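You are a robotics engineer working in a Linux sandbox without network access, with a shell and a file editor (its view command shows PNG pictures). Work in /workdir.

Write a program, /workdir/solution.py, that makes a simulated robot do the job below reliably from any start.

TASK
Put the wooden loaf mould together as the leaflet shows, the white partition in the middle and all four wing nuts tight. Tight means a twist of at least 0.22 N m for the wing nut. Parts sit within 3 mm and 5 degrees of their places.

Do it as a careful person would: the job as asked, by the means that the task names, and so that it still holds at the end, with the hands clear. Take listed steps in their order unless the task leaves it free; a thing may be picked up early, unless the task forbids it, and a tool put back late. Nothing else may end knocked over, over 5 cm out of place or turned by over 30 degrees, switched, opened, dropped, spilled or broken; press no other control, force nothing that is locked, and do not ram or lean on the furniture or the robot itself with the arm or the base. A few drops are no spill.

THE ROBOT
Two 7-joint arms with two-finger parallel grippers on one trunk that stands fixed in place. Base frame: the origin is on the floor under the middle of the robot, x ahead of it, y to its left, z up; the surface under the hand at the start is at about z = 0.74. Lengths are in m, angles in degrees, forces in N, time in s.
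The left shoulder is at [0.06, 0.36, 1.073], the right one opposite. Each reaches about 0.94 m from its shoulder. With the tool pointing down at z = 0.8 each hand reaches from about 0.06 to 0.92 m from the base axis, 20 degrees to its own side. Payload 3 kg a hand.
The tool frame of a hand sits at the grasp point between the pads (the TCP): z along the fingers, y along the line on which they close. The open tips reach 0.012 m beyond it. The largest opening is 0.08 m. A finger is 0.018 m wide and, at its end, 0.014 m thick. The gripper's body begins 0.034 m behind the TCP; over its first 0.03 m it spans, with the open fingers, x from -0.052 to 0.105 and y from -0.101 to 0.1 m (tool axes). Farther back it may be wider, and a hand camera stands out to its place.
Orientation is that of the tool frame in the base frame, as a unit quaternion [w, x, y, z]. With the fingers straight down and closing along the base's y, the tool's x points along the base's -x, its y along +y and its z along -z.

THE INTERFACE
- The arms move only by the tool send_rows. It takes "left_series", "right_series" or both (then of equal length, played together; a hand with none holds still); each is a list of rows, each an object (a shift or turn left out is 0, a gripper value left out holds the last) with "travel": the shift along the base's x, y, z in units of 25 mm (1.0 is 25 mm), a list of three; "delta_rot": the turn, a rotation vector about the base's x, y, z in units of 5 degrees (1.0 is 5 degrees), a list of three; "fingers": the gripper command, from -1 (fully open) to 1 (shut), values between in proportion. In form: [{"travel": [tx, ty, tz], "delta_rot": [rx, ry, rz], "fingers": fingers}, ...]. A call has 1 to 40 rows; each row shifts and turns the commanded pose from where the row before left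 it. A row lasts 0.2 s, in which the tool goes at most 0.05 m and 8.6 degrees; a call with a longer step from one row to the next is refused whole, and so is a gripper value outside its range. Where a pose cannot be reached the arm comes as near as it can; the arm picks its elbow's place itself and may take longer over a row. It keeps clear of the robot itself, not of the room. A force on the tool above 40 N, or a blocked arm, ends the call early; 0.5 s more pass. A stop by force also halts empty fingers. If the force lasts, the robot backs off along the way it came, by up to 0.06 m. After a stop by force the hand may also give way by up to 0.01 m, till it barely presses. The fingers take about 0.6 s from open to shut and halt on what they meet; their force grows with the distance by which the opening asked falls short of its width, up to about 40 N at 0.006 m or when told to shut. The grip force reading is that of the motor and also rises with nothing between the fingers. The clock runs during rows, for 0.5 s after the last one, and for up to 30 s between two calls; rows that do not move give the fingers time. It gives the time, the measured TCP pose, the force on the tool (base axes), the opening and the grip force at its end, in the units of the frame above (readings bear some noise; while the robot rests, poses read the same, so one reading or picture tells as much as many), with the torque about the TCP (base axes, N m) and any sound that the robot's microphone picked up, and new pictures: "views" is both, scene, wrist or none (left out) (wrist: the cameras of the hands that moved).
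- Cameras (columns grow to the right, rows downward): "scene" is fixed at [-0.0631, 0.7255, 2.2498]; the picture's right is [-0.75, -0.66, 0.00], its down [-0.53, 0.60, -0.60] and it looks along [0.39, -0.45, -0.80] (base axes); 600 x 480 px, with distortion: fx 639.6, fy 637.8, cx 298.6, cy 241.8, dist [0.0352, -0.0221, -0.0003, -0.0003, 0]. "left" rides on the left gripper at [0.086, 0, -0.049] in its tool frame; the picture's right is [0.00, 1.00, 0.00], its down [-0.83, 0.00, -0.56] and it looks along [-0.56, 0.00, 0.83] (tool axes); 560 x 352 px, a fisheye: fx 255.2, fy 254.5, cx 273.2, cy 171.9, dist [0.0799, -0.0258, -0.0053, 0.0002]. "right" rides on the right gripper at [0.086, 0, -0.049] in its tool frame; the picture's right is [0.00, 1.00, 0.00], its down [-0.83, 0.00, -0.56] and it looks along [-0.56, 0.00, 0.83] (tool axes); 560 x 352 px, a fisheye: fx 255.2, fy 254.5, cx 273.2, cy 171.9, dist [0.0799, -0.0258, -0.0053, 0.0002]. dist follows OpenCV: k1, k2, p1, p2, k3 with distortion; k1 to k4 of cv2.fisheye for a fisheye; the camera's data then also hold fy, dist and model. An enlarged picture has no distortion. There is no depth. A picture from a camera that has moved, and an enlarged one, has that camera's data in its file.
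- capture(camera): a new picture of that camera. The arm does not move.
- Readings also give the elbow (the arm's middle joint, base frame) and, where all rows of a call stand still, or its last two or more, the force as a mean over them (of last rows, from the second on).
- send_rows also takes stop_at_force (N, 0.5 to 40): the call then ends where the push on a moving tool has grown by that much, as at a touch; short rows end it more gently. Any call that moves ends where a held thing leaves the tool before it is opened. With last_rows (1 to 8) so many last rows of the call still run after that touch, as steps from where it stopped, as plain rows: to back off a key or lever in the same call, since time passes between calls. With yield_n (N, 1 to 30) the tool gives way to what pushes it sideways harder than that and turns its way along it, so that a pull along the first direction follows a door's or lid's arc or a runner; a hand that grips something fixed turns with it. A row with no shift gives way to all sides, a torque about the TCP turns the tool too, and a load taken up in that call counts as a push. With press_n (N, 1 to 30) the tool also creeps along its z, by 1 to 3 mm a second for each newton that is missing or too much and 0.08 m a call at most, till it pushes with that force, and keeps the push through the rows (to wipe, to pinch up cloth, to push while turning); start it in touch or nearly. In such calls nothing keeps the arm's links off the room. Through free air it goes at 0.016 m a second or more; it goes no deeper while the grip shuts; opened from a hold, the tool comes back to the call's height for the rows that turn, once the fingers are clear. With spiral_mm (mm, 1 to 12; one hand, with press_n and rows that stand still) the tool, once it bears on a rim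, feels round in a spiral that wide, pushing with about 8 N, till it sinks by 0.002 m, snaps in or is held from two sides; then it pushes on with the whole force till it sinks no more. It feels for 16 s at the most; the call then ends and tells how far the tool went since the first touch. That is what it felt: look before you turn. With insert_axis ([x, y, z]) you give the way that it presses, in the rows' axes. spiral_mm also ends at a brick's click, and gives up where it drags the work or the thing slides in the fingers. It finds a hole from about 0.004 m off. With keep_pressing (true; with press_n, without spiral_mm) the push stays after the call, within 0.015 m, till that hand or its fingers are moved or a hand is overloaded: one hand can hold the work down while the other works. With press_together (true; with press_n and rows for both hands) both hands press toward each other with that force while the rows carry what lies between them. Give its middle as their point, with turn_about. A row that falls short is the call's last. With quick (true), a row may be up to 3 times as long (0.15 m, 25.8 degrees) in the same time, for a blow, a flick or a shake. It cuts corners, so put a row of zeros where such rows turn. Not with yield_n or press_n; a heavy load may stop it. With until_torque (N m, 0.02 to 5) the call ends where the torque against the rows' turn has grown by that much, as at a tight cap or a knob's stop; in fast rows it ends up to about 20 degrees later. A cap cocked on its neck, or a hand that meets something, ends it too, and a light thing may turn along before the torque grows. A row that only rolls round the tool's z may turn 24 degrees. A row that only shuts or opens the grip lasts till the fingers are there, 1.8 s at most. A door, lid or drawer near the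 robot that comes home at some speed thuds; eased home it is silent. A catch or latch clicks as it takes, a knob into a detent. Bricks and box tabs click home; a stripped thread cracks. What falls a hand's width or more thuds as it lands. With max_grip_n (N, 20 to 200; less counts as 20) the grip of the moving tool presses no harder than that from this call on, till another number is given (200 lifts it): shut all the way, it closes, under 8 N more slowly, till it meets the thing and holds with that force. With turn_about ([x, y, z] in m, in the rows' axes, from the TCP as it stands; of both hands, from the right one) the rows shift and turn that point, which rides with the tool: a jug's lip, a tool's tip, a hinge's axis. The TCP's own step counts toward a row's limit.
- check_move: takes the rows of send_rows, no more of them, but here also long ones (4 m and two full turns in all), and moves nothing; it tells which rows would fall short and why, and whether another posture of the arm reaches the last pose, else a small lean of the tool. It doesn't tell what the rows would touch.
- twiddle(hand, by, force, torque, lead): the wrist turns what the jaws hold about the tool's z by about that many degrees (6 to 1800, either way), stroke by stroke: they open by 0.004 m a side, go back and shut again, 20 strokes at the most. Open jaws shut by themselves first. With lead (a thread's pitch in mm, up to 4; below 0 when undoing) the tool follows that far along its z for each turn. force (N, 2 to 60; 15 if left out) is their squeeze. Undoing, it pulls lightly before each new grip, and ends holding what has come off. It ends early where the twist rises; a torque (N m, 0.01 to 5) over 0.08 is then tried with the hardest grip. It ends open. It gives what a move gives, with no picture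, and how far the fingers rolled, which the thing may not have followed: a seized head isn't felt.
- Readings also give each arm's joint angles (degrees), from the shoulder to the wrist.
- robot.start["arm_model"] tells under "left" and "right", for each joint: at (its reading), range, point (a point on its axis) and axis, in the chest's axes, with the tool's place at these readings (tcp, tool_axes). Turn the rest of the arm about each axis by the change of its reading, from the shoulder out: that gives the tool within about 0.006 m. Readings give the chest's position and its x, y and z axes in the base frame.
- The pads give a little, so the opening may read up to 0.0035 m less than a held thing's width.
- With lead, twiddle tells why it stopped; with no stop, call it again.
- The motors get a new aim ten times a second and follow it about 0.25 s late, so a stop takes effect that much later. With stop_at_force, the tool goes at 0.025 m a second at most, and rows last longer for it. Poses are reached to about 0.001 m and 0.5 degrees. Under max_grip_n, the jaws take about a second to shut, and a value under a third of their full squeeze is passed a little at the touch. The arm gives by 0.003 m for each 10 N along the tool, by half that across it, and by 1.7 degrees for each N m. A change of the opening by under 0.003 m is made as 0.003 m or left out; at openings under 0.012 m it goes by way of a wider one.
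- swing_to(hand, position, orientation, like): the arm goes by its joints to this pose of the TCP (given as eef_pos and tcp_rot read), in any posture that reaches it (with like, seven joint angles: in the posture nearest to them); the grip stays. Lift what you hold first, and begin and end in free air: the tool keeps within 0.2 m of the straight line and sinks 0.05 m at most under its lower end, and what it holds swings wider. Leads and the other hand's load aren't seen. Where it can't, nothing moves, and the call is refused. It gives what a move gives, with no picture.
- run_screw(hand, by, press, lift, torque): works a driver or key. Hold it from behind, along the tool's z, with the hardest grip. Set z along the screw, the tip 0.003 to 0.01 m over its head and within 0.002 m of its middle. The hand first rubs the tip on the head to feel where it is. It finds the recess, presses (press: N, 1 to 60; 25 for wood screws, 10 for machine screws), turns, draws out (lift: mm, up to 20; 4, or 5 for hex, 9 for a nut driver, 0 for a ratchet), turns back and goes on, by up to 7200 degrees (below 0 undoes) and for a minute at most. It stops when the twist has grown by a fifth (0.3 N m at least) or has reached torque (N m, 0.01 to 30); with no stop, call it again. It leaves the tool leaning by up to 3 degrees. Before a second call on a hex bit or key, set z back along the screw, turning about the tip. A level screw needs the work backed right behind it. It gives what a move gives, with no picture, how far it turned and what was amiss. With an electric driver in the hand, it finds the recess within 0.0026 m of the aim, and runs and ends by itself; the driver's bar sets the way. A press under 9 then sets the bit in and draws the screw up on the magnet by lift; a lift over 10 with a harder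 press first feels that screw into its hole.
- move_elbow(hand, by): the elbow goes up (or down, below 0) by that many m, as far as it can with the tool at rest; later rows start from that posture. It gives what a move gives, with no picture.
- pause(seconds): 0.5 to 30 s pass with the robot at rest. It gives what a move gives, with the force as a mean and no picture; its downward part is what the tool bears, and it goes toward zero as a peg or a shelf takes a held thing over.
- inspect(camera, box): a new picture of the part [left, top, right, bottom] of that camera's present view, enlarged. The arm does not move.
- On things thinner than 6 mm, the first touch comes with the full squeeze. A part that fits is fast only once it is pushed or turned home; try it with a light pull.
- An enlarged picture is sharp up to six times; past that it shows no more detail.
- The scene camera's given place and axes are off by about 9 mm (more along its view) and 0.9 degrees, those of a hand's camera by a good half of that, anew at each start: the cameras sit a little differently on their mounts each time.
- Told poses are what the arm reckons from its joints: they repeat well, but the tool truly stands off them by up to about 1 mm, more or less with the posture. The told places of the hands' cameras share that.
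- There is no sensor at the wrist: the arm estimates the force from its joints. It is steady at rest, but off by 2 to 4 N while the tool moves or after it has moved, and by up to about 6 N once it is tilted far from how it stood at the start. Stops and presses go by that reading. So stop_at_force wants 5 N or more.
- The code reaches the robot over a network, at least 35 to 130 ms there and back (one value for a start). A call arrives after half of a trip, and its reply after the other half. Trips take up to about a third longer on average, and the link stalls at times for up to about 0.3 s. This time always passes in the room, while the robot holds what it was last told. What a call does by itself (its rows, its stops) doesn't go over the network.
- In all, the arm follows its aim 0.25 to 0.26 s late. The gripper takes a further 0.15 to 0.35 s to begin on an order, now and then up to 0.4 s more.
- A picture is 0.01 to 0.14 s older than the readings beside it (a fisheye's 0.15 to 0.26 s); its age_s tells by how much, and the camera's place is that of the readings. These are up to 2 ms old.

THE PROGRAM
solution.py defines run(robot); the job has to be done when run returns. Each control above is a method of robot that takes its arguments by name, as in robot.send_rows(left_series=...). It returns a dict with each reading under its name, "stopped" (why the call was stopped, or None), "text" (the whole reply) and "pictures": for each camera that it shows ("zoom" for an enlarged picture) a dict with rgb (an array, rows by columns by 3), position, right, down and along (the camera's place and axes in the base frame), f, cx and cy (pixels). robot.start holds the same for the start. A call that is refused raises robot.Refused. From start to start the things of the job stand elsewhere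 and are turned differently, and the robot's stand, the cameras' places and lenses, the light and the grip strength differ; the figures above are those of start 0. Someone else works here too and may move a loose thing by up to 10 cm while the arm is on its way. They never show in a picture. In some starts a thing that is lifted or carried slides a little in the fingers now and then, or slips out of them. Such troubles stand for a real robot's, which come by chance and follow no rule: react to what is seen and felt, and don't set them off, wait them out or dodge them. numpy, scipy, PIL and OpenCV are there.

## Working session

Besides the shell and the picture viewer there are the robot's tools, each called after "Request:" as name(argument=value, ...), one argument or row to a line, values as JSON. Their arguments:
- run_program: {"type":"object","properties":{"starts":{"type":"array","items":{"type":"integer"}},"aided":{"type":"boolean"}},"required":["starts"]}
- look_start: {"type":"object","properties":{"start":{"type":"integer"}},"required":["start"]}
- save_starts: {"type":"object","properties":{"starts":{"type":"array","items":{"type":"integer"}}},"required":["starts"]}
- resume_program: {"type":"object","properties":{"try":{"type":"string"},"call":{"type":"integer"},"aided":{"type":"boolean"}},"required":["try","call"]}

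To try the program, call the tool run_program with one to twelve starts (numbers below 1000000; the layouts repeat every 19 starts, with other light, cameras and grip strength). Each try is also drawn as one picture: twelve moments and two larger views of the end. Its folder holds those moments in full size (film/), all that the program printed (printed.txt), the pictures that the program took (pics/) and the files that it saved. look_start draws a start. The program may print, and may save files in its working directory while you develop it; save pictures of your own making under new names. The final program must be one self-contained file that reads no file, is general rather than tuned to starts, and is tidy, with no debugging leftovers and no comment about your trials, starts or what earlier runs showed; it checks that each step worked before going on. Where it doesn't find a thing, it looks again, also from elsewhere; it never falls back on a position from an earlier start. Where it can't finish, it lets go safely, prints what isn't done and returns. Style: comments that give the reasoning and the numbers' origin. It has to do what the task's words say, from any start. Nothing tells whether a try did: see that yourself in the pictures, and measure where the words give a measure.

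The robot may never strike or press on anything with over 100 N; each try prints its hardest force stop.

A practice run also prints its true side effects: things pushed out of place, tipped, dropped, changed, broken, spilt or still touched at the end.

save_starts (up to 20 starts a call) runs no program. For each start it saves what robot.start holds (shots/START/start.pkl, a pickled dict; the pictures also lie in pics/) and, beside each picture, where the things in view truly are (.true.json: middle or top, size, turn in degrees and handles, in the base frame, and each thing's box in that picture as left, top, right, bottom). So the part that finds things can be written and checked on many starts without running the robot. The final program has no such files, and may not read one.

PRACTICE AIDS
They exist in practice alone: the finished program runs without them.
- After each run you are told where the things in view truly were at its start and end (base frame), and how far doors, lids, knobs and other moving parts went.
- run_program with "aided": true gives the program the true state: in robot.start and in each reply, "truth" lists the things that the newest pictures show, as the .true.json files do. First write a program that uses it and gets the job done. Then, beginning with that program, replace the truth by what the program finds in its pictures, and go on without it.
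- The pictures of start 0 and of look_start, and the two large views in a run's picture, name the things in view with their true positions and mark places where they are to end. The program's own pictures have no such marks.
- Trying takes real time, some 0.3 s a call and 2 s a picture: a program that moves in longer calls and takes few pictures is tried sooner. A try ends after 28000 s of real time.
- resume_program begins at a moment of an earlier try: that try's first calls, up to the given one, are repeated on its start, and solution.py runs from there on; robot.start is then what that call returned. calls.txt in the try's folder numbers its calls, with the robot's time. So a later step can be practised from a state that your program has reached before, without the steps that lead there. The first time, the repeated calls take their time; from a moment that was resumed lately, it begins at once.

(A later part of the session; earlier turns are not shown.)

```bash
cd /workdir; cat src/40_bench.py src/50_wood.py
```

```text
# Camera place, yaw and lean for the left hand's survey; the right hand's is its mirror image. The views
# cover that half of the table from all round, with the hand above anything that stands there.
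SURVEY = [((0.42, 0.36, 1.17), 0, 15), ((0.62, 0.36, 1.16), 0, 38), ((0.60, 0.47, 1.17), -75, 5),
          ((0.66, 0.25, 1.2), -165, 20), ((0.58, 0.2, 1.09), -100, 35), ((0.58, 0.08, 1.18), 70, 25),
          ((0.42, 0.06, 1.15), 0, 5)]
AREA = (0.58, 0.0), (0.33, 0.6)  # middle and half sizes of the part of the table that the hands can reach


class Bench:
    """The two arms and what is known of the things before them."""
    def __init__(self, robot):
        self.robot, self.state = robot, robot.start
        self.arms = [Arm(self, 'left'), Arm(self, 'right')]
        self.things, self.views, self.points = [], [], np.zeros((0, 3))

    def named(self, *names):
        return [thing for thing in self.things if thing.name in names]

    def room(self, *but):
        """Everything that a hand could meet."""
        return sum((thing.body for thing in self.things if thing not in but), Boxes([(0.2, -1, 0.6), (1.3, 1, TABLE)]))

    def park(self, arm):
        if not arm.parked:
            arm.travel(Pose([0.33, 0.5 * arm.sign, 1.08], hand_axes(25 * arm.sign)))
            arm.parked = True

    def make_way(self, arm):
        """Only one arm is over the table at a time."""
        if arm.parked:
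            for other in self.arms:
                self.park(other)
            arm.parked = False

    def survey_with(self, arm):
        """Look over the arm's half of the table, and calibrate its camera on these pictures."""
        self.make_way(arm)
        arm.fingers(0.08)
        views = []
        for (x, y, z), yaw, lean in SURVEY:
            pose = camera_at([x, y * arm.sign, z], yaw * arm.sign, lean)
            arm.swing(pose, arm.chain.postures(pose)[0])
            arm.rest()
            views.append(arm.look())
        pads = [arm.zoom(arm.pose(cube(np.array([0, side * 0.046, 0.001]), np.array([0.014, 0.014, 0.017]))))
                for side in (-1, 1)]
        arm.fix, points = calibrate(views, pads)
        log('fix', arm.name, arm.fix, len(points))
        self.views += views
        self.points = np.r_[self.points, points]

    def survey(self):
        """Find the base, the sides, the walls, the boards and the leaflet."""
        self.things, self.views = [], []
        for arm in self.arms:
            self.park(arm)
        for arm in self.arms:
            self.survey_with(arm)
        views, things = self.views, self.things
        tops, lows = (EdgeMap(views, height, *AREA) for height in (0.811, 0.75))

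        def add(name, shapes, guesses, count):
            for thing in best_matches(shapes, guesses, views, count, things):
                thing.name = name
                things.append(thing)

        add('side', [SIDE], tops.rectangles(SIDE_HALF, 6, 0.745), 2)
        add('base', [BASE], lows.rectangles(BASE_HALF, 4, TABLE), 1)
        add('end wall', [WALL], tops.rectangles(WALL_HALF, 8, 0.745), 3)
        walls = self.named('end wall')
        # A board's edges are faint, so each wall, if it stands in its cleats, also tells where one might lie.
        under = [Pose(wall.pose([s * 0.04, s * y, 0]) * [1, 1, 0] + TABLE * Z, wall.pose.R)
                 for wall in walls for y in (0.03, -0.005) for s in (-1, 1)]
        add('board', BOARDS, lows.rectangles(BOARD_HALF, 5, TABLE) + under, 2)
        if [len(self.named(name)) for name in ('base', 'side', 'end wall')] != [1, 2, 3]:
            raise Trouble('not all the wooden parts were found')
        max(walls, key=lambda wall: brightness(wall, views, things)).name = 'partition'
        leaflet = find_leaflet(self.points)
        things += [leaflet] if leaflet else []
        for thing in things:
            log('found', thing.name, thing.pose.p, heading(thing.pose.R[:, 0]), thing.support)

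    def refit(self, thing, views, reaches=(0.004, 0.002, 0.001, 0.0007), lift=0.001, tilt=0.2):
        """Fit a standing thing anew; False if it is not there any more."""
        pose, support, count = fit(thing.shape, thing.pose, views, reaches, (0.005, 0.005, lift, tilt, tilt, 2),
                                   screens(self.things, thing))
        log('   refit', thing.name, (pose.p - thing.pose.p) * 1000, rotvec(pose.R @ thing.pose.R.T).round(2), support, count)
        if support > 0.4 and count > 20:
            thing.pose = pose
        return support > 0.4 and count > 20


GRIP_DEPTH = 0.013  # the TCP below a part's top: the pads bear fully, and the camera still sees the top


def half_width(thing):
    return thing.shape.body.half[0, 1]


class Woodwork(Bench):
    def grips(self, arm, part):
        """Ways to take a standing part from above: (cost, the part's pose in the tool frame, opening)."""
        room, found = self.room(part), []
        for along in (0, 0.02, -0.02, 0.04, -0.04) if part.shape is SIDE else (0, 0.015, -0.015):
            for yaw in (0, 180):
                hold = Pose([along, 0, HEIGHT - GRIP_DEPTH], hand_axes(yaw)).inv()
                grip = part.pose @ hold.inv()
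                for spare in (0.008, 0.005, 0.003, 0.002):
                    opening = 2 * (half_width(part) + spare)
                    if min(arm.body(grip.moved(up * Z), opening).gap(room) for up in (0, 0.02, 0.05)) > 0.002:
                        found.append((30 * abs(along) + 50 * (0.008 - spare), hold, opening))
                        break
        return found

    def ways(self, part, place):
        """Ways to bring the part to its place: (cost, arm, hold, opening, place), the easiest first."""
        found = []
        for arm in self.arms:
            for cost, hold, opening in self.grips(arm, part):
                for end in [place] + ([place.turned(Z, 180)] if part.shape is WALL else []):
                    hands = [(pose @ hold.inv()).moved(0.1 * Z) for pose in (part.pose, end)]
                    if max(arm.stretch(hand.p) for hand in hands) < 0.8:
                        strains = [min(map(arm.chain.strain, arm.chain.postures(hand)), default=9) for hand in hands]
                        if max(strains) < 9:
                            found.append((cost + sum(s * s for s in strains), arm, hold, opening, end))
        return sorted(found, key=lambda way: way[0])

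    def first_clear(self, arm, poses):
        """The first of these poses that the arm reaches and that has room round it."""
        room, hold = self.room(arm.load), arm.load and (arm.load.shape, arm.hold)
        for pose in poses:
            if (arm.stretch(pose.p) < 0.79 and arm.body(pose, arm.opening, hold).gap(room) > 0.015
                    and arm.chain.postures(pose)):
                return pose
        raise Trouble('there is no room for the hand')

    def check_hold(self, arm, views):
        """Measure how the part sits in the fingers; they leave it free only in the plane of their pads."""
        part = arm.load
        pose, support, count = fit(part.shape, arm.pose @ arm.hold, views, (0.004, 0.002, 0.001, 0.0005),
                                   (0.003, 0.0003, 0.003, 0.4, 3, 0.4), axes=arm.pose.R)
        hold = arm.pose.inv() @ pose
        grip = arm.hold.inv().p
        log('   hold', (hold(grip) - arm.hold(grip)) * 1000, rotvec(hold.R @ arm.hold.R.T).round(2), support, count, 'op', arm.opening)
        keep('hold', views[0], part.shape, pose)
        way, swing = hold.gap(arm.hold)
        arm.hold = hold if way > 0.002 or swing > 1.5 else arm.hold.toward(hold, 0.5)
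        part.pose = arm.pose @ arm.hold

    def take(self, arm, part, hold, opening):
        """Lift a standing part clear of its cleats."""
        arm.travel((part.pose @ hold.inv()).moved(0.09 * Z))
        arm.fingers(0.08)
        view = arm.look()
        if not self.refit(part, [view]):
            raise Trouble(f'the {part.name} has been moved')
        keep('take', view, part.shape, part.pose)
        grip = part.pose @ hold.inv()
        arm.send([row(opening=opening)])
        arm.line(grip.moved((GRIP_DEPTH + 0.018) * Z), step=0.02, still=0)
        stopped = arm.line(grip, step=0.005, stop_at_force=10)
        st(arm, 'at part', stopped)
        arm.fingers(0, max_grip_n=200)
        st(arm, 'shut')
        if stopped or abs(arm.opening - 2 * half_width(part)) > 0.004:
            raise Trouble(f'the {part.name} was missed')
        arm.load, arm.hold = part, hold
        arm.shift(0.035 * Z, step=0.01)
        self.check_hold(arm, [arm.look()])

    def let_go(self, arm, rise=0.06):
        part = arm.load
        part.pose = arm.pose @ arm.hold
        arm.fingers(2 * half_width(part) + 0.012)
        arm.load = None
        arm.shift(rise * Z, step=0.015)

    def push_home(self, arm, place, above):
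        """Lower the part from this height above its place; True once it is down."""
        goal = place @ arm.hold.inv()
        arm.line(goal.moved((above + 0.01) * Z), goal.moved(above * Z), step=0.03)
        for force in (8, 18):
            stopped = arm.line(goal.moved(-0.006 * Z), step=0.005, stop_at_force=force, still=0)
            short = arm.pose.p[2] - goal.p[2]
            st(arm, 'push %.1f' % (short * 1000), stopped and stopped[:20])
            if short < 0.004 or short > above - 0.012:
                break
        return short < 0.004

    def put_side(self, side, row_of_studs):
        base = self.named('base')[0]
        seat = flat(0, row_of_studs * STUD_Y, BASE_TOP - TABLE, 90 + 90 * row_of_studs)  # the grooves face inward
        _, arm, hold, opening, _ = self.ways(side, base.pose @ seat)[0]
        log('side', arm.name, hold.p, opening)
        self.take(arm, side, hold, opening)
        above = STUD_TOP - BASE_TOP + 0.006
        outward = base.pose.R[:, 1] * row_of_studs
        for attempt in range(3):
            # The held side hides what is under it, so the base is looked at from beside it.
            over = (base.pose @ seat @ arm.hold.inv()).moved((above + 0.015) * Z)
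            stands = [over.moved(out * outward + back * over.R[:, 0]) for out in (0.075, -0.15) for back in (0.05, 0)]
            arm.travel(self.first_clear(arm, stands))
            view = arm.look()
            self.check_hold(arm, [view])
            if not self.refit(base, [view], lift=0.0005, tilt=0.05):
                raise Trouble('the base has been moved')
            keep('base', view, BASE, base.pose)
            if self.push_home(arm, base.pose @ seat, above):
                break
            arm.shift(0.02 * Z)
        else:
            raise Trouble('the side does not go onto its studs')
        # Out against its studs, the side leaves the walls the most room.
        arm.shift(0.002 * outward, step=0.001)
        base.pose = base.pose.moved(0.001 * outward)
        self.let_go(arm)
        side.pose = base.pose @ seat
        side.row = row_of_studs
        return arm

    def put_wall(self, wall, groove):
        base, sides = self.named('base')[0], self.named('side')
        seat = flat(groove * GROOVE_X, 0, BASE_TOP - TABLE, 90)
        _, arm, hold, opening, place = self.ways(wall, base.pose @ seat)[0]
        log('wall', wall.name, arm.name, hold.p, opening)
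        self.take(arm, wall, hold, opening)
        above = HEIGHT + 0.004
        for attempt in range(3):
            aside = base.pose.R[:, 0] * (-groove or 1) * 0.026
            arm.travel((place @ arm.hold.inv()).moved((above + 0.02) * Z + aside))
            view = arm.look()
            self.check_hold(arm, [view])
            ends = []
            for side in sides:
                mouth = np.array([-side.row * groove * GROOVE_X, 0.009, HEIGHT])
                self.refit(side, [view], lift=0.0005, tilt=0.1)
                close = arm.zoom(cube(side.pose(mouth), 0.022))
                pose, support, count = fit(SIDE, side.pose, [close], (0.001, 0.0005, 0.0003), (0.002, 0.002, 0.0002, 0.05, 0.05, 0.3), screens(self.things, side))
                log('   groove', (pose(mouth) - side.pose(mouth)) * 1000, support, count)
                keep('groove', close, SIDE, pose)
                ends.append(pose(mouth))
            along = (ends[1] - ends[0]) * np.sign((ends[1] - ends[0]) @ place.R[:, 0])
            old = place
            place = flat(*np.mean(ends, 0)[:2], np.mean(ends, 0)[2] - HEIGHT, heading(along))
            log('   place', (place.p - old.p) * 1000, heading(along) - heading(old.R[:, 0]), 'span', np.linalg.norm(along))
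            if self.slot_in(arm, place):
                break
            arm.shift(0.02 * Z)
        else:
            raise Trouble('the wall does not go into its grooves')
        self.let_go(arm)
        log('   wall at', (base.pose.inv() @ wall.pose).p * 1000)

    def slot_in(self, arm, place):
        """Bring a wall into its grooves; True once it is down.

        A groove is only 1 mm wider than the wall. So the wall goes in leaning, with one lower edge first,
        and that edge is pushed against the grooves' flanks: the loose mould gives way and lines up with it.
        """
        side = np.sign(place.R[:, 1] @ (arm.chain.point[0] - place.p))  # it leans toward the shoulder

        def hand(out, up, lean):
            """With the lower edge so far beyond the flank and above the grooves' mouths (mm)."""
            heel = Pose([0, side * (5.5 + out) / 1000, HEIGHT + up / 1000], turn(X, -side * lean))
            return place @ heel @ Pose([0, -side * WALL_HALF[1], 0]) @ arm.hold.inv()

        arm.line(hand(-3, 14, 15), hand(-3, 5, 15))
        for step in ((-3, -1.8, 15), (1.5, -3, 15), (2.5, -5, 7), (3, -9, 0)):
            stopped = arm.line(hand(*step), step=0.0015, spin=2.5, still=0, stop_at_force=16)
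            st(arm, 'slot %s' % (step,), stopped and stopped[:20])
            if stopped:
                return False
        goal = hand(2, -1000 * HEIGHT, 0)
        for force in (10, 20):
            stopped = arm.line(goal.moved(-0.006 * Z), step=0.005, stop_at_force=force, still=0)
            short = arm.pose.p[2] - goal.p[2]
            st(arm, 'push %.1f' % (short * 1000), stopped and stopped[:20])
            if short < 0.004:
                for thing in self.named('base', 'side'):
                    thing.pose = thing.pose.moved(side * 0.002 * place.R[:, 1])
                return True
        return False
```

```bash
cd /workdir; cat src/60_nuts.py; cat tmp/e4.py tmp/e6.py tmp/devlog.py tmp/mk.sh
```

```text
TIPS = np.array([[0.0174, 0, 0.0148], [-0.0174, 0, 0.0148]])  # where the pads meet a nut's wings
SPAN = 0.0346                     # the opening that reads with a nut held so
NUT_OPENING = 0.045
NUT_POINTS = NUT.marks[:, 0]
PITCH = 0.001
SIDE_TOP = BASE_TOP + HEIGHT
RIGHTS_ITSELF = 30                # a nut let go at less tilt falls onto its seat; it tips over from about 38


def tilt(pose):
    return angle(pose.R[:, 2], Z)


class Nutwork(Woodwork):
    looks = None

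    def spot_nuts(self, views, middle, half):
        """Places that look like nuts, the likeliest first."""
        tall = sum((thing.body for thing in self.things if thing.name not in ('board', 'nut')), Boxes())
        cleats = [board.pose(middle) for board in self.named('board')
                  for middle, half in zip(board.shape.body.middle, board.shape.body.half) if 0.005 < half[0] < 0.01]
        found = []
        for place, score in EdgeMap(views, 0.752, middle, half, screens(self.things), 0.002).tangles(40):
            if (score > 0.06 and Boxes([place - 0.002, place + [0.002, 0.002, 0.2]]).gap(tall) > 0.004
                    and min(arm.stretch(place) for arm in self.arms) < 0.83 and abs(place[1]) < 0.58):
                found.append((place, score * (0.5 if any(np.linalg.norm(place - c) < 0.012 for c in cleats) else 1)))
        found.sort(key=lambda f: -f[1])
        log('spots', [(p[:2].round(3).tolist(), round(float(s), 2)) for p, s in found[:7]])
        return [place for place, _ in found]

    def roll_start(self, arm, place, sweep, margin=0.01):
        """A pose, fingers down, and a posture from which the last joint can roll so far with room round it."""
        room, hold = self.room(arm.load), arm.load and (arm.load.shape, arm.hold)
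        postures = [q for yaw in (0, 120) for q in arm.chain.postures(Pose(place, hand_axes(yaw)))]
        if postures:
            q = min(postures, key=arm.chain.strain)
            starts = np.radians(np.arange(-190, 106 - sweep, 15))
            for start in sorted(starts, key=lambda s: abs(s - arm.q[6])):
                poses = [arm.chain.fk(np.r_[q[:6], start + np.radians(d)])[0] for d in np.linspace(0, sweep, 13)]
                if all(arm.body(pose, arm.opening, hold).gap(room) > margin for pose in poses):
                    return poses[0], np.r_[q[:6], start]
        return None

    def study(self, arm, nut):
        """Look closely at a nut from three sides and find how it lies; False if none is there."""
        place = nut.pose(NUT_MIDDLE)
        inward = unit((arm.chain.point[0] - place) * [1, 1, 0])
        stands = (self.roll_start(arm, np.array([*(place + back * inward)[:2], height]), 200)
                  for height, back in ((0.855, 0), (0.87, 0), (0.87, 0.03), (0.9, 0.03), (0.92, 0.07)))
        stand = next(filter(None, stands), None)
        if stand is None:
            raise Trouble('there is no room to look at a nut')
        arm.travel(*stand)
        views = []
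        for turned in (0, 100, 100):
            arm.send(arm.roll_rows(turned) + [row()] if turned else [row(opening=0.08)])
            arm.rest()
            views.append(arm.zoom(cube(place, 0.026)))
        Nutwork.looks = Nutwork.looks or NutLooks()
        fits = [fit(NUT, guess, views, (0.002, 0.0012, 0.0008, 0.0006), (0.004, 0.004, 0.004, 15, 15, 15), screens(self.named('base', 'side')))
                for guess, _ in self.looks.search(views, place, 0.016, (0.745, 0.76))]
        pose, support, _ = max(fits, key=lambda f: f[1])
        log('study', arm.name, pose(NUT_MIDDLE), 'tilt %.0f roll %.0f low %.4f' % (tilt(pose), 90 - angle(pose.R[:, 0], Z), pose(NUT_POINTS)[:, 2].min()), [round(f[1], 2) for f in fits])
        keep('study', views[0], NUT, pose)
        if support < 0.38:
            return False
        nut.shape, nut.pose = NUT, pose
        return True

    def has_room(self, arm, pose, room, finger_gap=-0.0002):
        """Whether the hand can be here, open or shut on a nut, and come here from above."""
        fingers = Boxes(*finger_corners(NUT_OPENING), *finger_corners(SPAN))
        return (fingers.at(pose).gap(room) > finger_gap and HAND.at(pose).gap(room) > 0.003
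                and all(arm.body(pose.moved(up * Z), NUT_OPENING).gap(room) > 0.001 for up in (0.003, 0.015, 0.04, 0.08)))

    def posture(self, arm, pose, room, above=0.07):
        """A posture for the hand above this pose, from which it can come down to it; or None."""
        for q in arm.chain.postures(pose.moved(above * Z)):
            low = arm.chain.ik(q, pose)
            if low is not None and arm.body(pose, NUT_OPENING, q=low).gap(room) > -0.001:
                return q
        return None

    def tip_grips(self, arm, nut, leans):
        """Hand poses that take a nut by its wing tips, each with how far (m) the tips lie within the pads."""
        room, tips, found = self.room(nut), nut.pose(TIPS), []
        low, high = tips[np.argsort(tips[:, 2])]
        level = unit((high - low) * [1, 1, 0])
        slope = 90 - angle(high - low, Z)
        for yaw in (heading(level) - 90, heading(level) + 90):
            for lean in leans:
                for inset, share in ((i, s) for i in (8, 6, 4.5, 3.5, 2.7, 2, 1.5, 1.1) for s in (0, 0.5, 1)):
                    if slope * (1 - share) > 16 or share and slope < 6:
                        continue
                    R = turn(np.cross(level, Z), share * slope) @ hand_axes(yaw, lean)
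                    # The lower tip goes to the pad's lowest corner, and the nut midway between the pads.
                    spot = np.array([-np.sign(lean) * (9 - inset) / 1000, (low - tips.mean(0)) @ R[:, 1], (12.4 - inset) / 1000])
                    pose = Pose(low - R @ spot, R)
                    if self.has_room(arm, pose, room):
                        found.append((pose, inset))
                        break
        return found

    def pinch(self, arm, nut, grip, q, opening=NUT_OPENING):
        """Take a nut off the table at this grip."""
        arm.travel(grip.moved(0.07 * Z), q)
        arm.fingers(opening)
        arm.line(grip.moved(0.022 * Z), step=0.02, still=0)
        stopped = arm.line(grip.moved(0.008 * Z), step=0.005, stop_at_force=12)
        # The arm lands up to a millimetre off; what it reads here is made good on the last bit.
        arm.aim = arm.aim.toward(arm.pose, 0.4)
        stopped = stopped or arm.line(grip.moved(-0.0003 * Z), step=0.002, stop_at_force=8)
        log('   pinch err', (arm.pose.p - grip.p) * 1000, arm.read('contact_force'), stopped and stopped[:20])
        if arm.pose.p[2] > grip.p[2] + 0.0025:
            arm.shift(0.05 * Z)
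            raise Trouble('the fingers met something on the way to a nut')
        arm.fingers(0)
        hold = arm.pose.inv() @ nut.pose
        arm.shift(0.014 * Z, step=0.005, still=0)
        arm.shift(0.03 * Z, step=0.015)
        st(arm, 'pinched')
        if arm.opening < 0.008:
            raise Trouble('a nut was missed')
        arm.load, arm.hold = nut, hold.moved(-Y * hold(TIPS)[:, 1].mean())

    def check_nut_hold(self, arm):
        """Measure how the nut sits in the fingers; it may have swivelled about its tips."""
        arm.rest()
        view, guess = arm.zoom(cube((arm.pose @ arm.hold)(NUT_MIDDLE), 0.02)), arm.pose @ arm.hold
        pivot, fits = guess(TIPS).mean(0), []
        for swivel in (0, -12, 12, -25, 25, -40, 40):
            R = turn(arm.pose.R[:, 1], swivel) @ guess.R
            fits.append(fit(NUT, Pose(pivot - R @ TIPS.mean(0), R), [view], (0.002, 0.0012, 0.0008, 0.0005),
                            (0.002, 0.001, 0.002, 6, 8, 6), axes=arm.pose.R))
        pose, support, _ = max(fits, key=lambda f: f[1])
        hold = arm.pose.inv() @ pose
        log('   nut hold', hold(TIPS).mean(0) * 1000, (hold(TIPS).mean(0) - arm.hold(TIPS).mean(0)) * 1000, rotvec(hold.R @ arm.hold.R.T).round(1), 'tilt %.0f' % tilt(pose), support, 'op', arm.opening)
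        keep('nuthold', view, NUT, pose)
        if support > 0.35:
            arm.hold = hold

    def free_spots(self, room):
        """Places where a nut can be set down: on the boards, or on the table between them."""
        boards = self.named('board')
        spots = [board.pose([x, y, 0]) * [1, 1, 0] + BOARD * Z for board in boards
                 for x in np.linspace(-0.127, 0.127, 9) for y in np.linspace(-0.082, 0.082, 5)]
        known = np.concatenate([thing.pose(cube(0, np.r_[half, 0])) for thing, half in
                                [(b, BOARD_HALF) for b in boards] + [(self.named('base')[0], BASE_HALF)]])
        table = cv2.convexHull(np.float32(known[:, :2]))
        spots += [np.array([x, y, TABLE]) for x in np.arange(0.33, 0.8, 0.035) for y in np.arange(-0.4, 0.4, 0.035)
                  if cv2.pointPolygonTest(table, (x, y), True) > 0.03]
        return [spot for spot in spots if Boxes([spot + [-0.02, -0.02, 0.0035], spot + [0.02, 0.02, 0.05]]).gap(room) > 0]

    def set_down_pose(self, arm, wanted, taker):
        """Where and how to set the held nut down, as near the wanted tilt as can be, for the taker's arm."""
        nut, hold = arm.load, arm.hold
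        room, here = self.room(nut), arm.pose.p
        spots = [s for s in self.free_spots(room) if arm.stretch(s) < 0.78 and taker.stretch(s) < 0.77]
        misses = {lean: max(abs(tilt(Pose(R=hand_axes(0, lean)) @ hold) - wanted) - (0 if wanted else 12), 0)
                  for lean in range(-42, 66, 3)}
        leans = sorted(misses, key=lambda lean: misses[lean] + 0.02 * abs(lean))[:10]
        options = [(misses[lean] + 0.02 * abs(lean) + 15 * np.linalg.norm(spot - here) + 40 * max(taker.stretch(spot) - 0.65, 0), i, lean)
                   for i, spot in enumerate(spots) for lean in leans]
        for _, i, lean in sorted(options):
            found = []
            for yaw in range(0, 360, 30):
                R = hand_axes(yaw, lean)
                points = (hold(NUT_POINTS)) @ R.T
                pose = Pose(spots[i] - [*points.mean(0)[:2], points[:, 2].min()], R)
                if self.has_room(arm, pose, room):
                    lying = pose @ hold
                    lying = flat(*spots[i], heading(lying.R[:, 0])) if not wanted else lying
                    # The next grip has to be possible too: from above, or leaning toward the wings.
                    next_lean = -22 if wanted else 0
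                    wings = heading(-lying.R[:, 2]) if wanted else yaw
                    grip = Pose(spots[i] + 0.02 * Z, hand_axes(wings, next_lean))
                    if HAND.at(grip).gap(room) > 0.006:
                        q, then = self.posture(arm, pose, room), self.posture(taker, grip, room) if wanted else Chain.REST
                        if q is not None and then is not None:
                            found.append((arm.chain.strain(q) + taker.chain.strain(then) + 0.15 * abs(q[6] - arm.q[6]), pose, q))
            found = [f for f in found if f[0] < (4.5 if wanted else 2.8)]
            if found:
                return min(found, key=lambda f: f[0])[1:]
        raise Trouble('there is no place to set a nut down')

    def set_down(self, arm, wanted, taker):
        nut = arm.load
        pose, q = self.set_down_pose(arm, wanted, taker)
        log('   set down', pose.p, 'tilt %.0f lean %.0f' % (tilt(pose @ arm.hold), angle(pose.R[:, 2], -Z)), np.degrees(q).round())
        arm.travel(pose.moved(0.07 * Z), q)
        arm.line(pose.moved(0.012 * Z), step=0.02)
        arm.aim = arm.aim.toward(arm.pose, 0.4)
        stopped = arm.line(pose.moved(-0.0005 * Z), step=0.002, stop_at_force=8)
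        log('   down err', (arm.pose.p - pose.p) * 1000, arm.read('contact_force'), stopped and stopped[:20], arm.opening)
        nut.pose, arm.load = arm.pose @ arm.hold, None
        arm.fingers(0.052)
        arm.shift(0.06 * Z, step=0.02)

    def turn_over(self, arm, nut, taker):
        """Take a nut by its tips and set it down upright or, if one turn can't do that, so that the next can."""
        room, options = self.room(nut), []
        for pose, inset in self.tip_grips(arm, nut, (0, -12, -20, -26, -31, -35, 15, 30, 40, 46, 51)):
            hold = pose.inv() @ nut.pose
            left = min(tilt(Pose(R=hand_axes(0, lean)) @ hold) for lean in range(-36, 58, 3))
            cost = (max(left - 15, 0) if left < RIGHTS_ITSELF else 40) + 25 / inset
            options.append((cost, pose, left, inset))
        for cost, pose, left, inset in sorted(options, key=lambda o: o[0]):
            q = self.posture(arm, pose, room)
            if q is not None and arm.chain.strain(q) < 2.8:
                break
        else:
            raise Trouble('no grip for a nut')
        log('   pick lean %.0f left %.0f inset %.1f' % (angle(pose.R[:, 2], -Z) * np.sign(pose.R[2, 0]), left, inset), np.degrees(q).round())
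        self.pinch(arm, nut, pose, q)
        self.check_nut_hold(arm)
        left = min(tilt(Pose(R=hand_axes(0, lean)) @ arm.hold) for lean in range(-39, 61, 3))
        self.set_down(arm, 0 if left < RIGHTS_ITSELF else 88, taker)

    def stud_top(self, stud):
        return self.named('base')[0].pose(STUDS[stud])

    def screw_on(self, arm, nut, stud, mode):
        room = self.room(nut)
        floor = BOARD if nut.pose.p[2] > 0.743 else TABLE
        nut.pose = flat(*nut.pose(TIPS).mean(0)[:2], floor, heading(nut.pose.R[:, 0]))
        options = [(self.posture(arm, pose, room), pose) for pose, _ in self.tip_grips(arm, nut, (0,))]
        q, grip = min((o for o in options if o[0] is not None), key=lambda o: arm.chain.strain(o[0]) + 0.1 * abs(o[0][6] - arm.q[6]))
        self.pinch(arm, nut, grip, q)
        base = self.named('base')[0]
        height = arm.hold.p[2]  # of the TCP above the nut's seat
        start = self.roll_start(arm, self.stud_top(stud) + (height + 0.03) * Z, 270, 0.004)
        arm.travel(*start)
        view = arm.look()
        self.refit(base, [view], lift=0.0005, tilt=0.05)
        self.check_nut_hold(arm)
        top = self.stud_top(stud)
        close = arm.zoom(cube(top, 0.015))
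        pose, support, count = fit(STUD, Pose(top), [close], (0.002, 0.001, 0.0005), (0.002, 0.002, 0.0002, 0.01, 0.01, 0.01), [(NUT, arm.pose @ arm.hold)])
        log('   stud', (pose.p - top) * 1000, support, count)
        keep('stud', close, STUD, pose)
        top = pose.p
        over = Pose(top - arm.aim.R @ arm.hold.p, arm.aim.R)
        arm.line(over.moved(0.004 * Z), step=0.01)
        stopped = arm.line(over.moved(-0.008 * Z), step=0.002, stop_at_force=6, still=0)
        st(arm, 'touch %.1f' % ((arm.pose.p[2] - over.p[2]) * 1000), stopped and stopped[:20])
        stopped = arm.send(arm.roll_rows(270), press_n=4)
        st(arm, 'first %.1f' % ((arm.pose.p[2] - over.p[2]) * 1000), stopped)
        arm.fingers(NUT_OPENING)
        arm.load = None
        axis = (arm.pose @ arm.hold).p
        arm.aim = arm.pose
        arm.line(Pose([*axis[:2], arm.pose.p[2]], hand_axes(heading(-arm.aim.R[:, 0]))))
        for stroke in range(20):
            if mode == 'twiddle' and stroke == 6:
                arm.send(arm.roll_rows(-180))
                arm.call('twiddle', hand=arm.name, by=1800, lead=1.0, torque=0.35)
                log(self.state['text'][:300], '...', self.state['text'][-200:])
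                st(arm, 'twiddled %.1f' % ((arm.pose.p[2] - over.p[2]) * 1000))
                arm.aim = arm.pose
                break
            arm.send(arm.roll_rows(-180) + [row(-Z * PITCH / 2), row(opening=0)])
            st(arm, 'gripped')
            if stroke < 7:
                stopped = arm.send(arm.roll_rows(180), until_torque=0.3)
            else:
                for k in range(6):
                    stopped = arm.send([row(spin=arm.aim.R[:, 2] * 5)] * 6, until_torque=0.3)
                    st(arm, '   part', stopped)
                    if stopped:
                        break
            st(arm, 'stroke %d %.1f' % (stroke, (arm.pose.p[2] - over.p[2]) * 1000), stopped)
            if stopped:
                for k in range(3):
                    arm.send([row(spin=arm.aim.R[:, 2] * 1)] * 2)
                    st(arm, '   more', self.state.get('sound'))
                log(self.state['text'][:200])
            arm.fingers(NUT_OPENING)
            if stopped:
                st(arm, 'open')
                break
        arm.shift(0.04 * Z)
        nut.name = 'tight nut'
        nut.pose = flat(*top[:2], SIDE_TOP, heading(arm.aim.R[:, 1]))
        view = arm.look()
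        self.refit(base, [view], lift=0.0005, tilt=0.05)
        keep('done', arm.zoom(cube(top, 0.025)), NUT, nut.pose)
def run(robot):
    try:
        j=Job(robot); j.survey()
        dump('survey',[(pk(v),j.arms[i//7].fix) for i,v in enumerate(j.views)])
        base=j.named('base')[0]; sides=sorted(j.named('side'),key=lambda s:-s.pose.p[1])
        r=1 if base.pose.R[1,1]>0 else -1
        for s,k in zip(sides,(r,-r)): j.put_side(s,k)
        g=1 if base.pose.R[1,0]>0 else -1
        walls=sorted(j.named('end wall'),key=lambda s:-s.pose.p[1])
        for w,k in zip(walls+j.named('partition'),(g,-g,0)): j.put_wall(w,k)
        for a in j.arms: j.park(a)
        j.views=[]
        for a in j.arms: j.survey_with(a)
        dump('survey2',[(pk(v),j.arms[i//7].fix) for i,v in enumerate(j.views)])
        dump('things',[(t.name,t.pose.p,t.pose.R) for t in j.things])
    except Exception: log(traceback.format_exc())
def run(robot):
    try:
        j=Nutwork(robot)
        j.survey()
        base=j.named('base')[0]
        sides=j.named('side')
        for s in sides: s.row=np.sign(base.pose.inv()(s.pose.p)[1])
        spots=j.spot_nuts(j.views,*AREA)[:4]
        nuts=[Thing('nut',LUMP,Pose(p-NUT_MIDDLE)) for p in spots]; j.things+=nuts
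        free=[0,1,2,3]
        for k,nut in enumerate(sorted(nuts,key=lambda n:-n.pose.p[1])):
            arm=min(j.arms,key=lambda a:a.stretch(nut.pose.p))
            stud=min(free,key=lambda s:arm.stretch(j.stud_top(s))); free.remove(stud)
            try:
              for rnd in range(5):
                if not j.study(arm,nut): log('no nut'); break
                if tilt(nut.pose)<12:
                    j.screw_on(arm,nut,stud,'twiddle' if k%2 else 'own'); break
                j.turn_over(arm,nut,arm)
            except Trouble: log(traceback.format_exc()); arm.load=None; arm.fingers(0.06); arm.shift(0.05*Z)
        for a in j.arms: j.park(a)
    except Exception: log(traceback.format_exc())


import pickle, time, traceback
_LOG=open('log.txt','w'); _T0=time.time(); _K=[0]
def log(*a):
    _LOG.write(' '.join((np.array2string(np.round(x,4),separator=',',suppress_small=True) if isinstance(x,np.ndarray) else ('%.4g'%x if isinstance(x,float) else str(x))) for x in a)+'\n'); _LOG.flush()
def dump(name,obj): pickle.dump(obj,open(name+'.pkl','wb'))
def pk(v): return (v.pic,v.tool.p,v.opening)
def st(a,tag,s=None): log('  ',tag,'t=%.1f'%a.bench.state['t'],a.pose.p,'F',a.read('contact_force').round(1),'T',a.read('ft_torque').round(2),'op %.4f'%a.opening,'q7 %.0f'%np.degrees(a.q[6]),s or '')
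def keep(tag,v,shape,pose):
    k=2 if v.model=='fisheye' else 1
    img=cv2.resize(v.rgb,None,fx=k,fy=k,interpolation=cv2.INTER_CUBIC)
    P=pose(shape.seen_from(pose.inv()(v.p))[0]); P=P[in_the_open(v,P)] if len(P) else P
    for u in v.project(P): cv2.circle(img,(int(((u[0]+.5)*k-.5)*16),int(((u[1]+.5)*k-.5)*16)),20,(0,255,0),-1,cv2.LINE_AA,4)
    _K[0]+=1; cv2.imwrite('k%03d_%s.jpg'%(_K[0],tag),img[...,::-1]); log('   [k%03d]'%_K[0])
#!/bin/bash
cd /workdir; cat src/[0-9]*.py tmp/devlog.py $1 > solution.py; python3 -m py_compile solution.py
```

```bash
cd /workdir; cat src/15_cal.py src/16_nutfind.py src/17_find.py src/18_things.py; cat tmp/lib.py; cat tmp/m.py; ls runs | tail -20; tail -5 runs/015_start4/calls.txt; grep -n "Job" src/*.py
```

```text
def feature_pairs(views):
    """Features matched between views: both views' numbers and both rays."""
    sift = cv2.SIFT_create(contrastThreshold=0.015, enable_precise_upscale=True)
    found = []
    for view in views:
        keys, looks = sift.detectAndCompute(cv2.cvtColor(view.rgb, cv2.COLOR_RGB2GRAY), None)
        found.append((view.bearing(np.array([k.pt for k in keys])), looks))
    pairs = []
    for i, (rays_i, looks_i) in enumerate(found):
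        for j, (rays_j, looks_j) in enumerate(found[:i]):
            for best, second in cv2.BFMatcher().knnMatch(looks_i, looks_j, k=2):
                a, b = rays_i[best.queryIdx], rays_j[best.trainIdx]
                if best.distance < 0.78 * second.distance and a @ b < 0.9999:  # else it rides with the hand
                    pairs.append([i, j, *a, *b])
    pairs = np.array(pairs)
    return pairs[:, 0].astype(int), pairs[:, 1].astype(int), pairs[:, 2:5], pairs[:, 5:8]


def cross_rays(views, pairs):
    """For each pair of rays: the angle by which they miss, their meeting point and its least range."""
    i, j, a, b = pairs
    places, axes = np.array([v.p for v in views]), np.array([v.R for v in views])
    a, b = np.einsum('nij,nj->ni', axes[i], a), np.einsum('nij,nj->ni', axes[j], b)
    base, normal = places[j] - places[i], np.cross(a, b)
    square = (normal ** 2).sum(1) + 1e-12
    range_a, range_b = [(np.cross(base, ray) * normal).sum(1) / square for ray in (b, a)]
    miss = (base * normal).sum(1) / np.sqrt(square) / np.hypot(range_a, range_b)
    return miss, places[i] + a * range_a[:, None], np.minimum(range_a, range_b)


def pad_shape(opening):
    """Where each black pad borders on its white finger, and its far edge; in the tool frame."""
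    shape = Shape(0.001)
    for s in (-1, 1):
        for a, b in (((9.0, 9.43, 8.5), (9.0, 9.43, -6.33)), ((9.0, 8.03, -6.33), (-7.68, 8.03, -6.33)),
                     ((-7.68, 2, -6.33), (-7.68, 7, -6.33))):
            shape.edge(*((np.array(end) / 1000 + opening / 2 * Y) * [1, s, 1] for end in (a, b)), X)
    return shape


def pad_shift(pads, views):
    """The shift (tool axes, within 6 mm) at which the pads' edges part black from white best."""
    points, tangents = pads.marks[:, 0], pads.marks[:, 1]
    outward = np.where(np.abs(tangents[:, 1:2]) > 0.9, -X, np.sign(points[:, 1:2]) * Y) * 0.0006
    shifts = np.mgrid[-6:6.1:0.6, -6:6.1:0.6, -6:6.1:0.6].reshape(3, -1).T / 1000
    contrast = 0
    for view in views:
        seen = view.inside(view.tool(points))
        white, black = (sample(view.tones(1.6)[0][..., 1], view.project(view.tool(
            (points + s * outward)[seen] + shifts[:, None]))) for s in (1, -1))
        contrast = contrast + np.minimum(white - black, 0.6).sum(1)
    return shifts[contrast.argmax()]


def calibrate(views, pad_views):
    """The mount's error (shift, turn; camera axes), and the points that the views have in common.

    Matched rays have to meet, which tells the turn well; the pads, 0.1 m off, then tell the shift.
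    """
    pairs = feature_pairs(views)
    miss, points, near = cross_rays([v.correct(np.zeros(6)) for v in views], pairs)
    keep = (np.abs(miss) < 0.06) & (near > 0.12) & (near < 0.9) & (points[:, 2] < 1.03)
    pairs = [part[keep] for part in pairs]
    tool, pads, sightings = pad_views[0].tool, pad_shape(pad_views[0].opening), []

    def misses(fix):
        for view in views + pad_views:
            view.correct(fix)
        return np.r_[cross_rays(views, pairs)[0], 8 * edge_misses(sightings, tool) if sightings else []]

    fix = np.zeros(6)
    for scale, reach in ((0.015, 0), (0.004, 0), (0.001, 0), (0.003, 0.001), (0.001, 0.0004)):
        if reach and not sightings:
            fix[:3] -= MOUNT.T @ pad_shift(pads, pad_views)
            misses(fix)
        if reach:
            sightings = edge_sightings(pads, tool, pad_views, reach, fingers=False)
        fix = least_squares(misses, fix, loss='cauchy', f_scale=scale, x_scale=[1e-3] * 3 + [3e-3] * 3).x
        misses(fix)
    miss, points, _ = cross_rays(views, pairs)
    if (np.abs(miss) < 0.002).sum() < 60 or not sightings or np.median(np.abs(edge_misses(sightings, tool))) > 0.0002:
        raise Trouble('the hand camera could not be calibrated')
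    return fix, points[np.abs(miss) < 0.002]


def edge_layers(view, plane, half, cell, near=None, fine=3):
    """Edges of the picture laid onto a plane (x, y within half of its origin), in 12 layers by direction.

    Each cell tells the strongest such edge within about one cell of it, from 0 to 1.
    """
    xs, ys = ((np.arange((2 * n + 1) * fine) - (2 * n + 1) * fine // 2) * cell / fine for n in half)
    points = plane(np.stack([*np.meshgrid(xs, ys), np.zeros((len(ys), len(xs)))], -1))
    coarse = cell / fine * view.f[0] / (near or np.linalg.norm(plane.p - view.p))  # px of the picture a step
    tones = cv2.GaussianBlur(sample(view.tones(0.6 * coarse)[0], view.project(points)), (0, 0), 0.7)
    gx, gy = (cv2.Sobel(tones, cv2.CV_32F, *d, scale=max(1, 0.7 / coarse) / 8) for d in ((1, 0), (0, 1)))
    c, s = (gx * gx - gy * gy).sum(2), (2 * gx * gy).sum(2)
    power = np.hypot(c, s) + 1e-9
    strength = power / (power + 0.035 ** 2)
    layers = []
    for a in np.arange(12) * np.pi / 6:
        layer = strength * np.maximum((c * np.float32(np.cos(a)) + s * np.float32(np.sin(a))) / power, 0) ** 4
        layer = cv2.blur(cv2.dilate(layer, np.ones((fine, fine))), (fine, fine))
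        layers.append(layer[fine // 2::fine, fine // 2::fine])
    return np.array(layers)


def layer_of(tangents):
    """The layer that holds edges with these tangents (x, y)."""
    return np.round(np.arctan2(tangents[..., 0], -tangents[..., 1]) * 12 / np.pi).astype(int) % 12


class NutLooks:
    """How a nut looks from all sides, to find its pose without a guess at how it lies."""
    def __init__(self):
        k = np.arange(400) + 0.5  # evenly over the sphere, 10 degrees apart
        z, a = 1 - k / 200, k * np.pi * (1 + 5 ** 0.5)
        self.sides = np.stack([np.sqrt(1 - z * z) * np.cos(a), np.sqrt(1 - z * z) * np.sin(a), z], 1)
        looks = [np.array(NUT.seen_from(NUT_MIDDLE + 0.2 * side)) for side in self.sides]
        looks = np.array([look[:, np.linspace(0, look.shape[1] - 1, 56).astype(int)] for look in looks])
        self.points, self.tangents = looks[:, 0] - NUT_MIDDLE, looks[:, 1]
        # A half turn about its axis changes nothing, so half of the sides may face up.
        self.turns = np.array([turn(Z, yaw) @ facing(0 * Z, side).R.T for side in self.sides if side[1] > 0
                               for yaw in range(0, 360, 12)])

    def search(self, views, guess, reach=0.008, heights=(0.746, 0.757)):
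        """The best poses of a nut whose middle is within reach of the guess, each with its score."""
        n, m = int(reach / 0.001) + 4, 23
        grid = np.mgrid[-reach:reach + 1e-6:0.001, -reach:reach + 1e-6:0.001, heights[0]:heights[1] + 1e-6:0.0025]
        places = grid.reshape(3, -1).T + [guess[0], guess[1], 0]
        total = np.zeros((len(self.turns), len(places)), np.float32)
        for view in views:
            plane = facing(places.mean(0), view.p)
            layers = edge_layers(view, plane, (n + m, n + m), 0.001)
            layers = (255 * np.clip(layers - 0.5 * layers.mean(0), 0, 1)).astype(np.uint8)  # clutter counts less
            windows = np.lib.stride_tricks.sliding_window_view(layers, (2 * n + 1, 2 * n + 1), (1, 2)).copy()
            R = plane.R.T @ self.turns
            side = (R[:, 2] @ self.sides.T).argmax(1)
            at = np.round(self.points[side] @ R.transpose(0, 2, 1) / 0.001).astype(int) + m
            layer = layer_of(self.tangents[side] @ R.transpose(0, 2, 1))
            scores = np.zeros((len(R), 2 * n + 1, 2 * n + 1), np.uint16)
            for i in range(at.shape[1]):
                scores += windows[layer[:, i], at[:, i, 1], at[:, i, 0]]
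            shift = np.clip(np.round(plane.inv()(places) / 0.001).astype(int) + n, 0, 2 * n)
            total += scores[:, shift[:, 1], shift[:, 0]]
        best, where = total.max(1) / (255 * 56 * len(views)), total.argmax(1)
        found = []
        for i in np.argsort(-best)[:150]:
            R = self.turns[i]
            if all(angle(R[:, 2], p.R[:, 2]) > 18 or abs(R[:, 0] @ p.R[:, 0]) < 0.95 for p, _ in found):
                found.append((Pose(places[where[i]] - R @ NUT_MIDDLE, R), best[i]))
        return found[:6]
class EdgeMap:
    """The edges that the views agree on at one height; those of other heights smear out."""
    def __init__(self, views, height, middle, half, others=(), cell=0.003):
        n = (np.array(half) / cell).astype(int)
        self.cell, corner = cell, np.array(middle[:2]) - n * cell
        self.places = np.stack([*np.meshgrid(*(np.arange(2 * k + 1) * cell + c for k, c in zip(n, corner))),
                                np.full(2 * n[::-1] + 1, height)], -1)
        total = np.zeros((12, *self.places.shape[:2]), np.float32)
        count = np.full(self.places.shape[:2], 0.7)  # a cell that only one view sees counts for less
        for view in views:
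            depth, under = view.p[2] - height, (view.p[:2] - corner) / cell
            low, high = (np.clip(under + s * 1.4 * depth / cell, 0, 2 * n).astype(int) for s in (-1, 1))
            k = (high - low) // 2
            if k.min() < 6:
                continue
            part = np.s_[low[1]:low[1] + 2 * k[1] + 1, low[0]:low[0] + 2 * k[0] + 1]
            points = self.places[part][::3, ::3]
            steep = unit(view.p - points)[..., 2] > 0.55
            seen = in_the_open(view, points.reshape(-1, 3), others).reshape(steep.shape) & steep
            seen = cv2.resize(np.float32(seen), tuple(int(v) for v in 2 * k + 1))
            total[:, part[0], part[1]] += seen * edge_layers(view, Pose(self.places[part][k[1], k[0]]), k, cell, depth)
            count[part] += seen
        self.layers = np.float32(total / count)

    def tangles(self, count):
        """Places of nut size with edges in all directions, each with its score."""
        layers = np.sort([cv2.GaussianBlur(layer, (0, 0), 0.007 / self.cell) for layer in self.layers], 0)
        score = layers[:6].mean(0)
        return [(self.places[at], score[at]) for at in peaks(score, int(0.018 / self.cell), count)]

    def rectangles(self, half, count, foot):
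        """The best poses of a thing whose top has these half sizes and whose foot is at that height."""
        marks = []
        for i, along in enumerate((X, Y)):
            for t in np.linspace(-1, 1, 2 * int(half[i] / 0.012) + 5)[1:-1]:
                marks += [(t * half[i] * along + s * half[1 - i] * (X + Y - along), along) for s in (-1, 1)]
        points, tangents = np.array(marks).transpose(1, 0, 2)
        pad, (h, w) = int(np.hypot(*half) / self.cell) + 2, self.layers.shape[1:]
        layers = 255 * np.clip(self.layers - 0.5 * self.layers.mean(0), 0, 1)  # clutter counts less
        layers = np.pad(layers.astype(np.uint8), ((0, 0), (pad, pad), (pad, pad)))
        best, turned = np.zeros((h, w), np.uint16), np.zeros((h, w))
        for yaw in np.arange(0, 180, np.degrees(self.cell / half[0])):
            R, score = turn(Z, yaw), np.zeros((h, w), np.uint16)
            for (i, j, _), k in zip(np.round(points @ R.T / self.cell).astype(int) + pad, layer_of(tangents @ R.T)):
                score += layers[k, j:j + h, i:i + w]
            turned[score > best] = yaw
            best = np.maximum(best, score)
        return [flat(*self.places[at][:2], foot, turned[at]) for at in peaks(best, 5, count)]


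def peaks(image, radius, count):
    """The highest cells that top all others within the radius."""
    image = np.float32(image) + np.linspace(0, 1e-3, image.size, dtype=np.float32).reshape(image.shape)
    rows, columns = np.nonzero(image == cv2.dilate(image, np.ones((2 * radius + 1,) * 2, np.uint8)))
    order = np.argsort(-image[rows, columns])[:count]
    return list(zip(rows[order], columns[order]))


class Thing:
    """Something on the table, as last seen."""
    def __init__(self, name, shape, pose, support=1.0):
        self.name, self.shape, self.pose, self.support = name, shape, pose, support

    @property
    def body(self):
        return self.shape.body.at(self.pose)


def screens(things, but=None):
    return [(thing.shape, thing.pose) for thing in things if thing is not but and thing.shape is not NUT]


def best_matches(shapes, guesses, views, count, others):
    """Up to count things of these shapes, fitted from the guessed poses, that keep clear of each other."""
    found = []
    for shape in shapes:
        for guess in guesses:
            for flip in (0,) if shape in (BASE, WALL) else (0, 180):
                pose, support, _ = fit(shape, guess.turned(Z, flip), views, (0.006, 0.003, 0.0015),
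                                       (0.01, 0.01, 0.004, 1, 1, 4), screens(others))
                found.append(Thing('', shape, pose, support))
    chosen = []
    for thing in sorted(found, key=lambda t: -t.support):
        if thing.support > 0.43 and all(thing.body.gap(other.body) > -0.004 for other in chosen + others):
            chosen.append(thing)
    return chosen[:count]


def brightness(wall, views, others):
    """The median grey value of a wall's faces and top."""
    marks = [((x, s * WALL_HALF[1], z), s * Y) for x in (-0.03, 0, 0.03) for z in (0.03, 0.05) for s in (-1, 1)]
    points, normals = np.array(marks + [((x, 0, HEIGHT), Z) for x in (-0.03, 0, 0.03)]).transpose(1, 0, 2)
    points, normals, greys = wall.pose(points), normals @ wall.pose.R.T, []
    for view in views:
        seen = in_the_open(view, points, screens(others, wall)) & ((unit(view.p - points) * normals).sum(1) > 0.3)
        greys += list(sample(view.rgb, view.project(points))[seen].mean(1))
    return np.median(greys)


def find_leaflet(points):
    """The leaflet as a slab through the points that stand higher than any part, or None."""
    high = points[(points[:, 2] > 0.77) & (np.abs(points[:, 1]) < 0.5) & (points[:, 0] < 1.15)]
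    top = high[high[:, 2] > 0.85]
    if len(top) < 8:
        return None
    best = np.zeros(len(high), bool)
    for a, b, c in top[np.random.default_rng(0).integers(len(top), size=(300, 3))]:
        near = np.abs((high - a) @ unit(np.cross(b - a, c - a) + 1e-9)) < 0.004
        best = max(best, near, key=np.sum)
    sheet = high[best]
    normal = np.linalg.svd(sheet - sheet.mean(0), full_matrices=False)[2][2]
    normal *= np.sign(normal[2])
    across = unit(np.cross(Z, normal))
    frame = Pose(sheet.mean(0), np.array([across, np.cross(normal, across), normal]).T)
    wide = np.sort(frame.inv()(sheet)[:, 0])
    low, high = (np.array([TABLE, 1.01]) - frame.p[2]) / frame.R[2, 1]
    # The sheet is 0.42 m wide, so it can't reach farther than that from either end of its print.
    left, right = min(wide[-2] - 0.42, wide[1]), max(wide[1] + 0.42, wide[-2])
    return Thing('leaflet', Shape(1, [(left, low, -0.1), (right, high, 0.003)]), frame)
import glob,pickle,time,sys
from PIL import Image
for f in sorted(glob.glob('/workdir/src/[0-9]*.py')): exec(compile(open(f).read(),f,'exec'))
def log(*a): print(*[(np.array2string(np.round(x,4),separator=',',suppress_small=True) if isinstance(x,np.ndarray) else ('%.4g'%x if isinstance(x,float) else x)) for x in a])
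def save(name,ims,cols,size=None):
    ims=[Image.fromarray(np.clip(i,0,255).astype(np.uint8)).convert('RGB') for i in ims]
    if size: ims=[i.resize((size,int(size*i.height/i.width)),Image.LANCZOS) for i in ims]
    w=max(i.width for i in ims); h=max(i.height for i in ims)
    W=Image.new('RGB',(w*cols,h*((len(ims)+cols-1)//cols)))
    for k,i in enumerate(ims): W.paste(i,((k%cols)*w,(k//cols)*h))
    W.save('/workdir/tmp/'+name+'.png')
def rect(view,pose,hx,hy,res):
    xs=np.arange(-hx,hx,res)+res/2; ys=np.arange(-hy,hy,res)+res/2
    G=np.stack([*np.meshgrid(xs,-ys),np.zeros((len(ys),len(xs)))],-1)
    uv=view.project(pose(G)).astype(np.float32)
    return cv2.remap(view.rgb,uv[...,0],uv[...,1],cv2.INTER_CUBIC)
STARTS=[0,2,5,6,8,9,10,11,12,14,18]
def load(s):
    d=pickle.load(open(f'/workdir/runs/007_start{s}/survey.pkl','rb'))
    fx=pickle.load(open('/workdir/tmp/fixes.pkl','rb'))[s]
    d['V']={n:[View(p,fx[n]) for p in d[n]] for n in ('left','right')}; d['fix']=fx
    d['nuts']=[(t,[View(p,fx[n]) for p in rec]) for n in ('left','right') for t,rec in d[n+'_nuts']]
    return d
def uv_(r,fix=np.zeros(6)): return View(r[0],fix,r[1],r[2])
def draw(view,shape,pose,k=1,others=(),fingers=True,img=None,col=(0,255,0)):
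    if img is None: img=cv2.resize(view.rgb,None,fx=k,fy=k,interpolation=cv2.INTER_CUBIC)
    P,Tn=shape.seen_from(pose.inv()(view.p)); P=pose(P); P=P[in_the_open(view,P,others,fingers)]
    for u in view.project(P): cv2.circle(img,(int(((u[0]+.5)*k-.5)*16),int(((u[1]+.5)*k-.5)*16)),20,col,-1,cv2.LINE_AA,4)
    return img
import json
def truth(s):
    tr=json.load(open(f'/workdir/shots/{s%19}/pics/000_scene.true.json')); return tr if isinstance(tr,list) else tr['things']
def start(s): return pickle.load(open(f'/workdir/shots/{s}/start.pkl','rb'))
def chains(s):
    st=start(s); return {n:Chain(st['arm_model'][n],np.array(st['chest position'])) for n in ('left','right')}
def things_of(s):
    o=[]
    for name,k,p,R in pickle.load(open('/workdir/tmp/worlds.pkl','rb'))[s]:
        sh=([BASE,SIDE,WALL]+BOARDS)[k] if name!='leaflet' else Shape(1,[k[0][0]-k[1][0],k[0][0]+k[1][0]])
        o.append(Thing(name,sh,Pose(p,R)))
    return o
import sys,glob
from PIL import Image
d=sys.argv[1]; cols=int(sys.argv[2]); size=int(sys.argv[3]); fs=[]
for k in sys.argv[4:]: fs+=sorted(glob.glob(f'/workdir/runs/{d}/k{k}*.jpg')) if k[0].isdigit() and '/' not in k else sorted(glob.glob(f'/workdir/runs/{d}/k*{k}.jpg')) if '/' not in k else sorted(glob.glob('/workdir/runs/'+k))
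ims=[Image.open(f).convert('RGB') for f in fs]; ims=[i.resize((size,int(size*i.height/i.width)),Image.LANCZOS) for i in ims]
h=max(i.height for i in ims); W=Image.new('RGB',(size*cols,h*((len(ims)+cols-1)//cols)))
for k,i in enumerate(ims): W.paste(i,((k%cols)*size,(k//cols)*h))
W.save('/workdir/tmp/a.png'); print([f.split('/')[-1] for f in fs])
010_start16
010_start17
010_start18
011_start16
011_start17
011_start3
011_start7
012_start0
012_start13
012_start3
012_start7
013_start10
013_start14
013_start4
013_start8
014_start4
015_start10
015_start14
015_start4
015_start8
240 400.6 s pause
241 401.7 s pause
242 401.8 s capture
243 401.9 s inspect
244 402.0 s inspect
```

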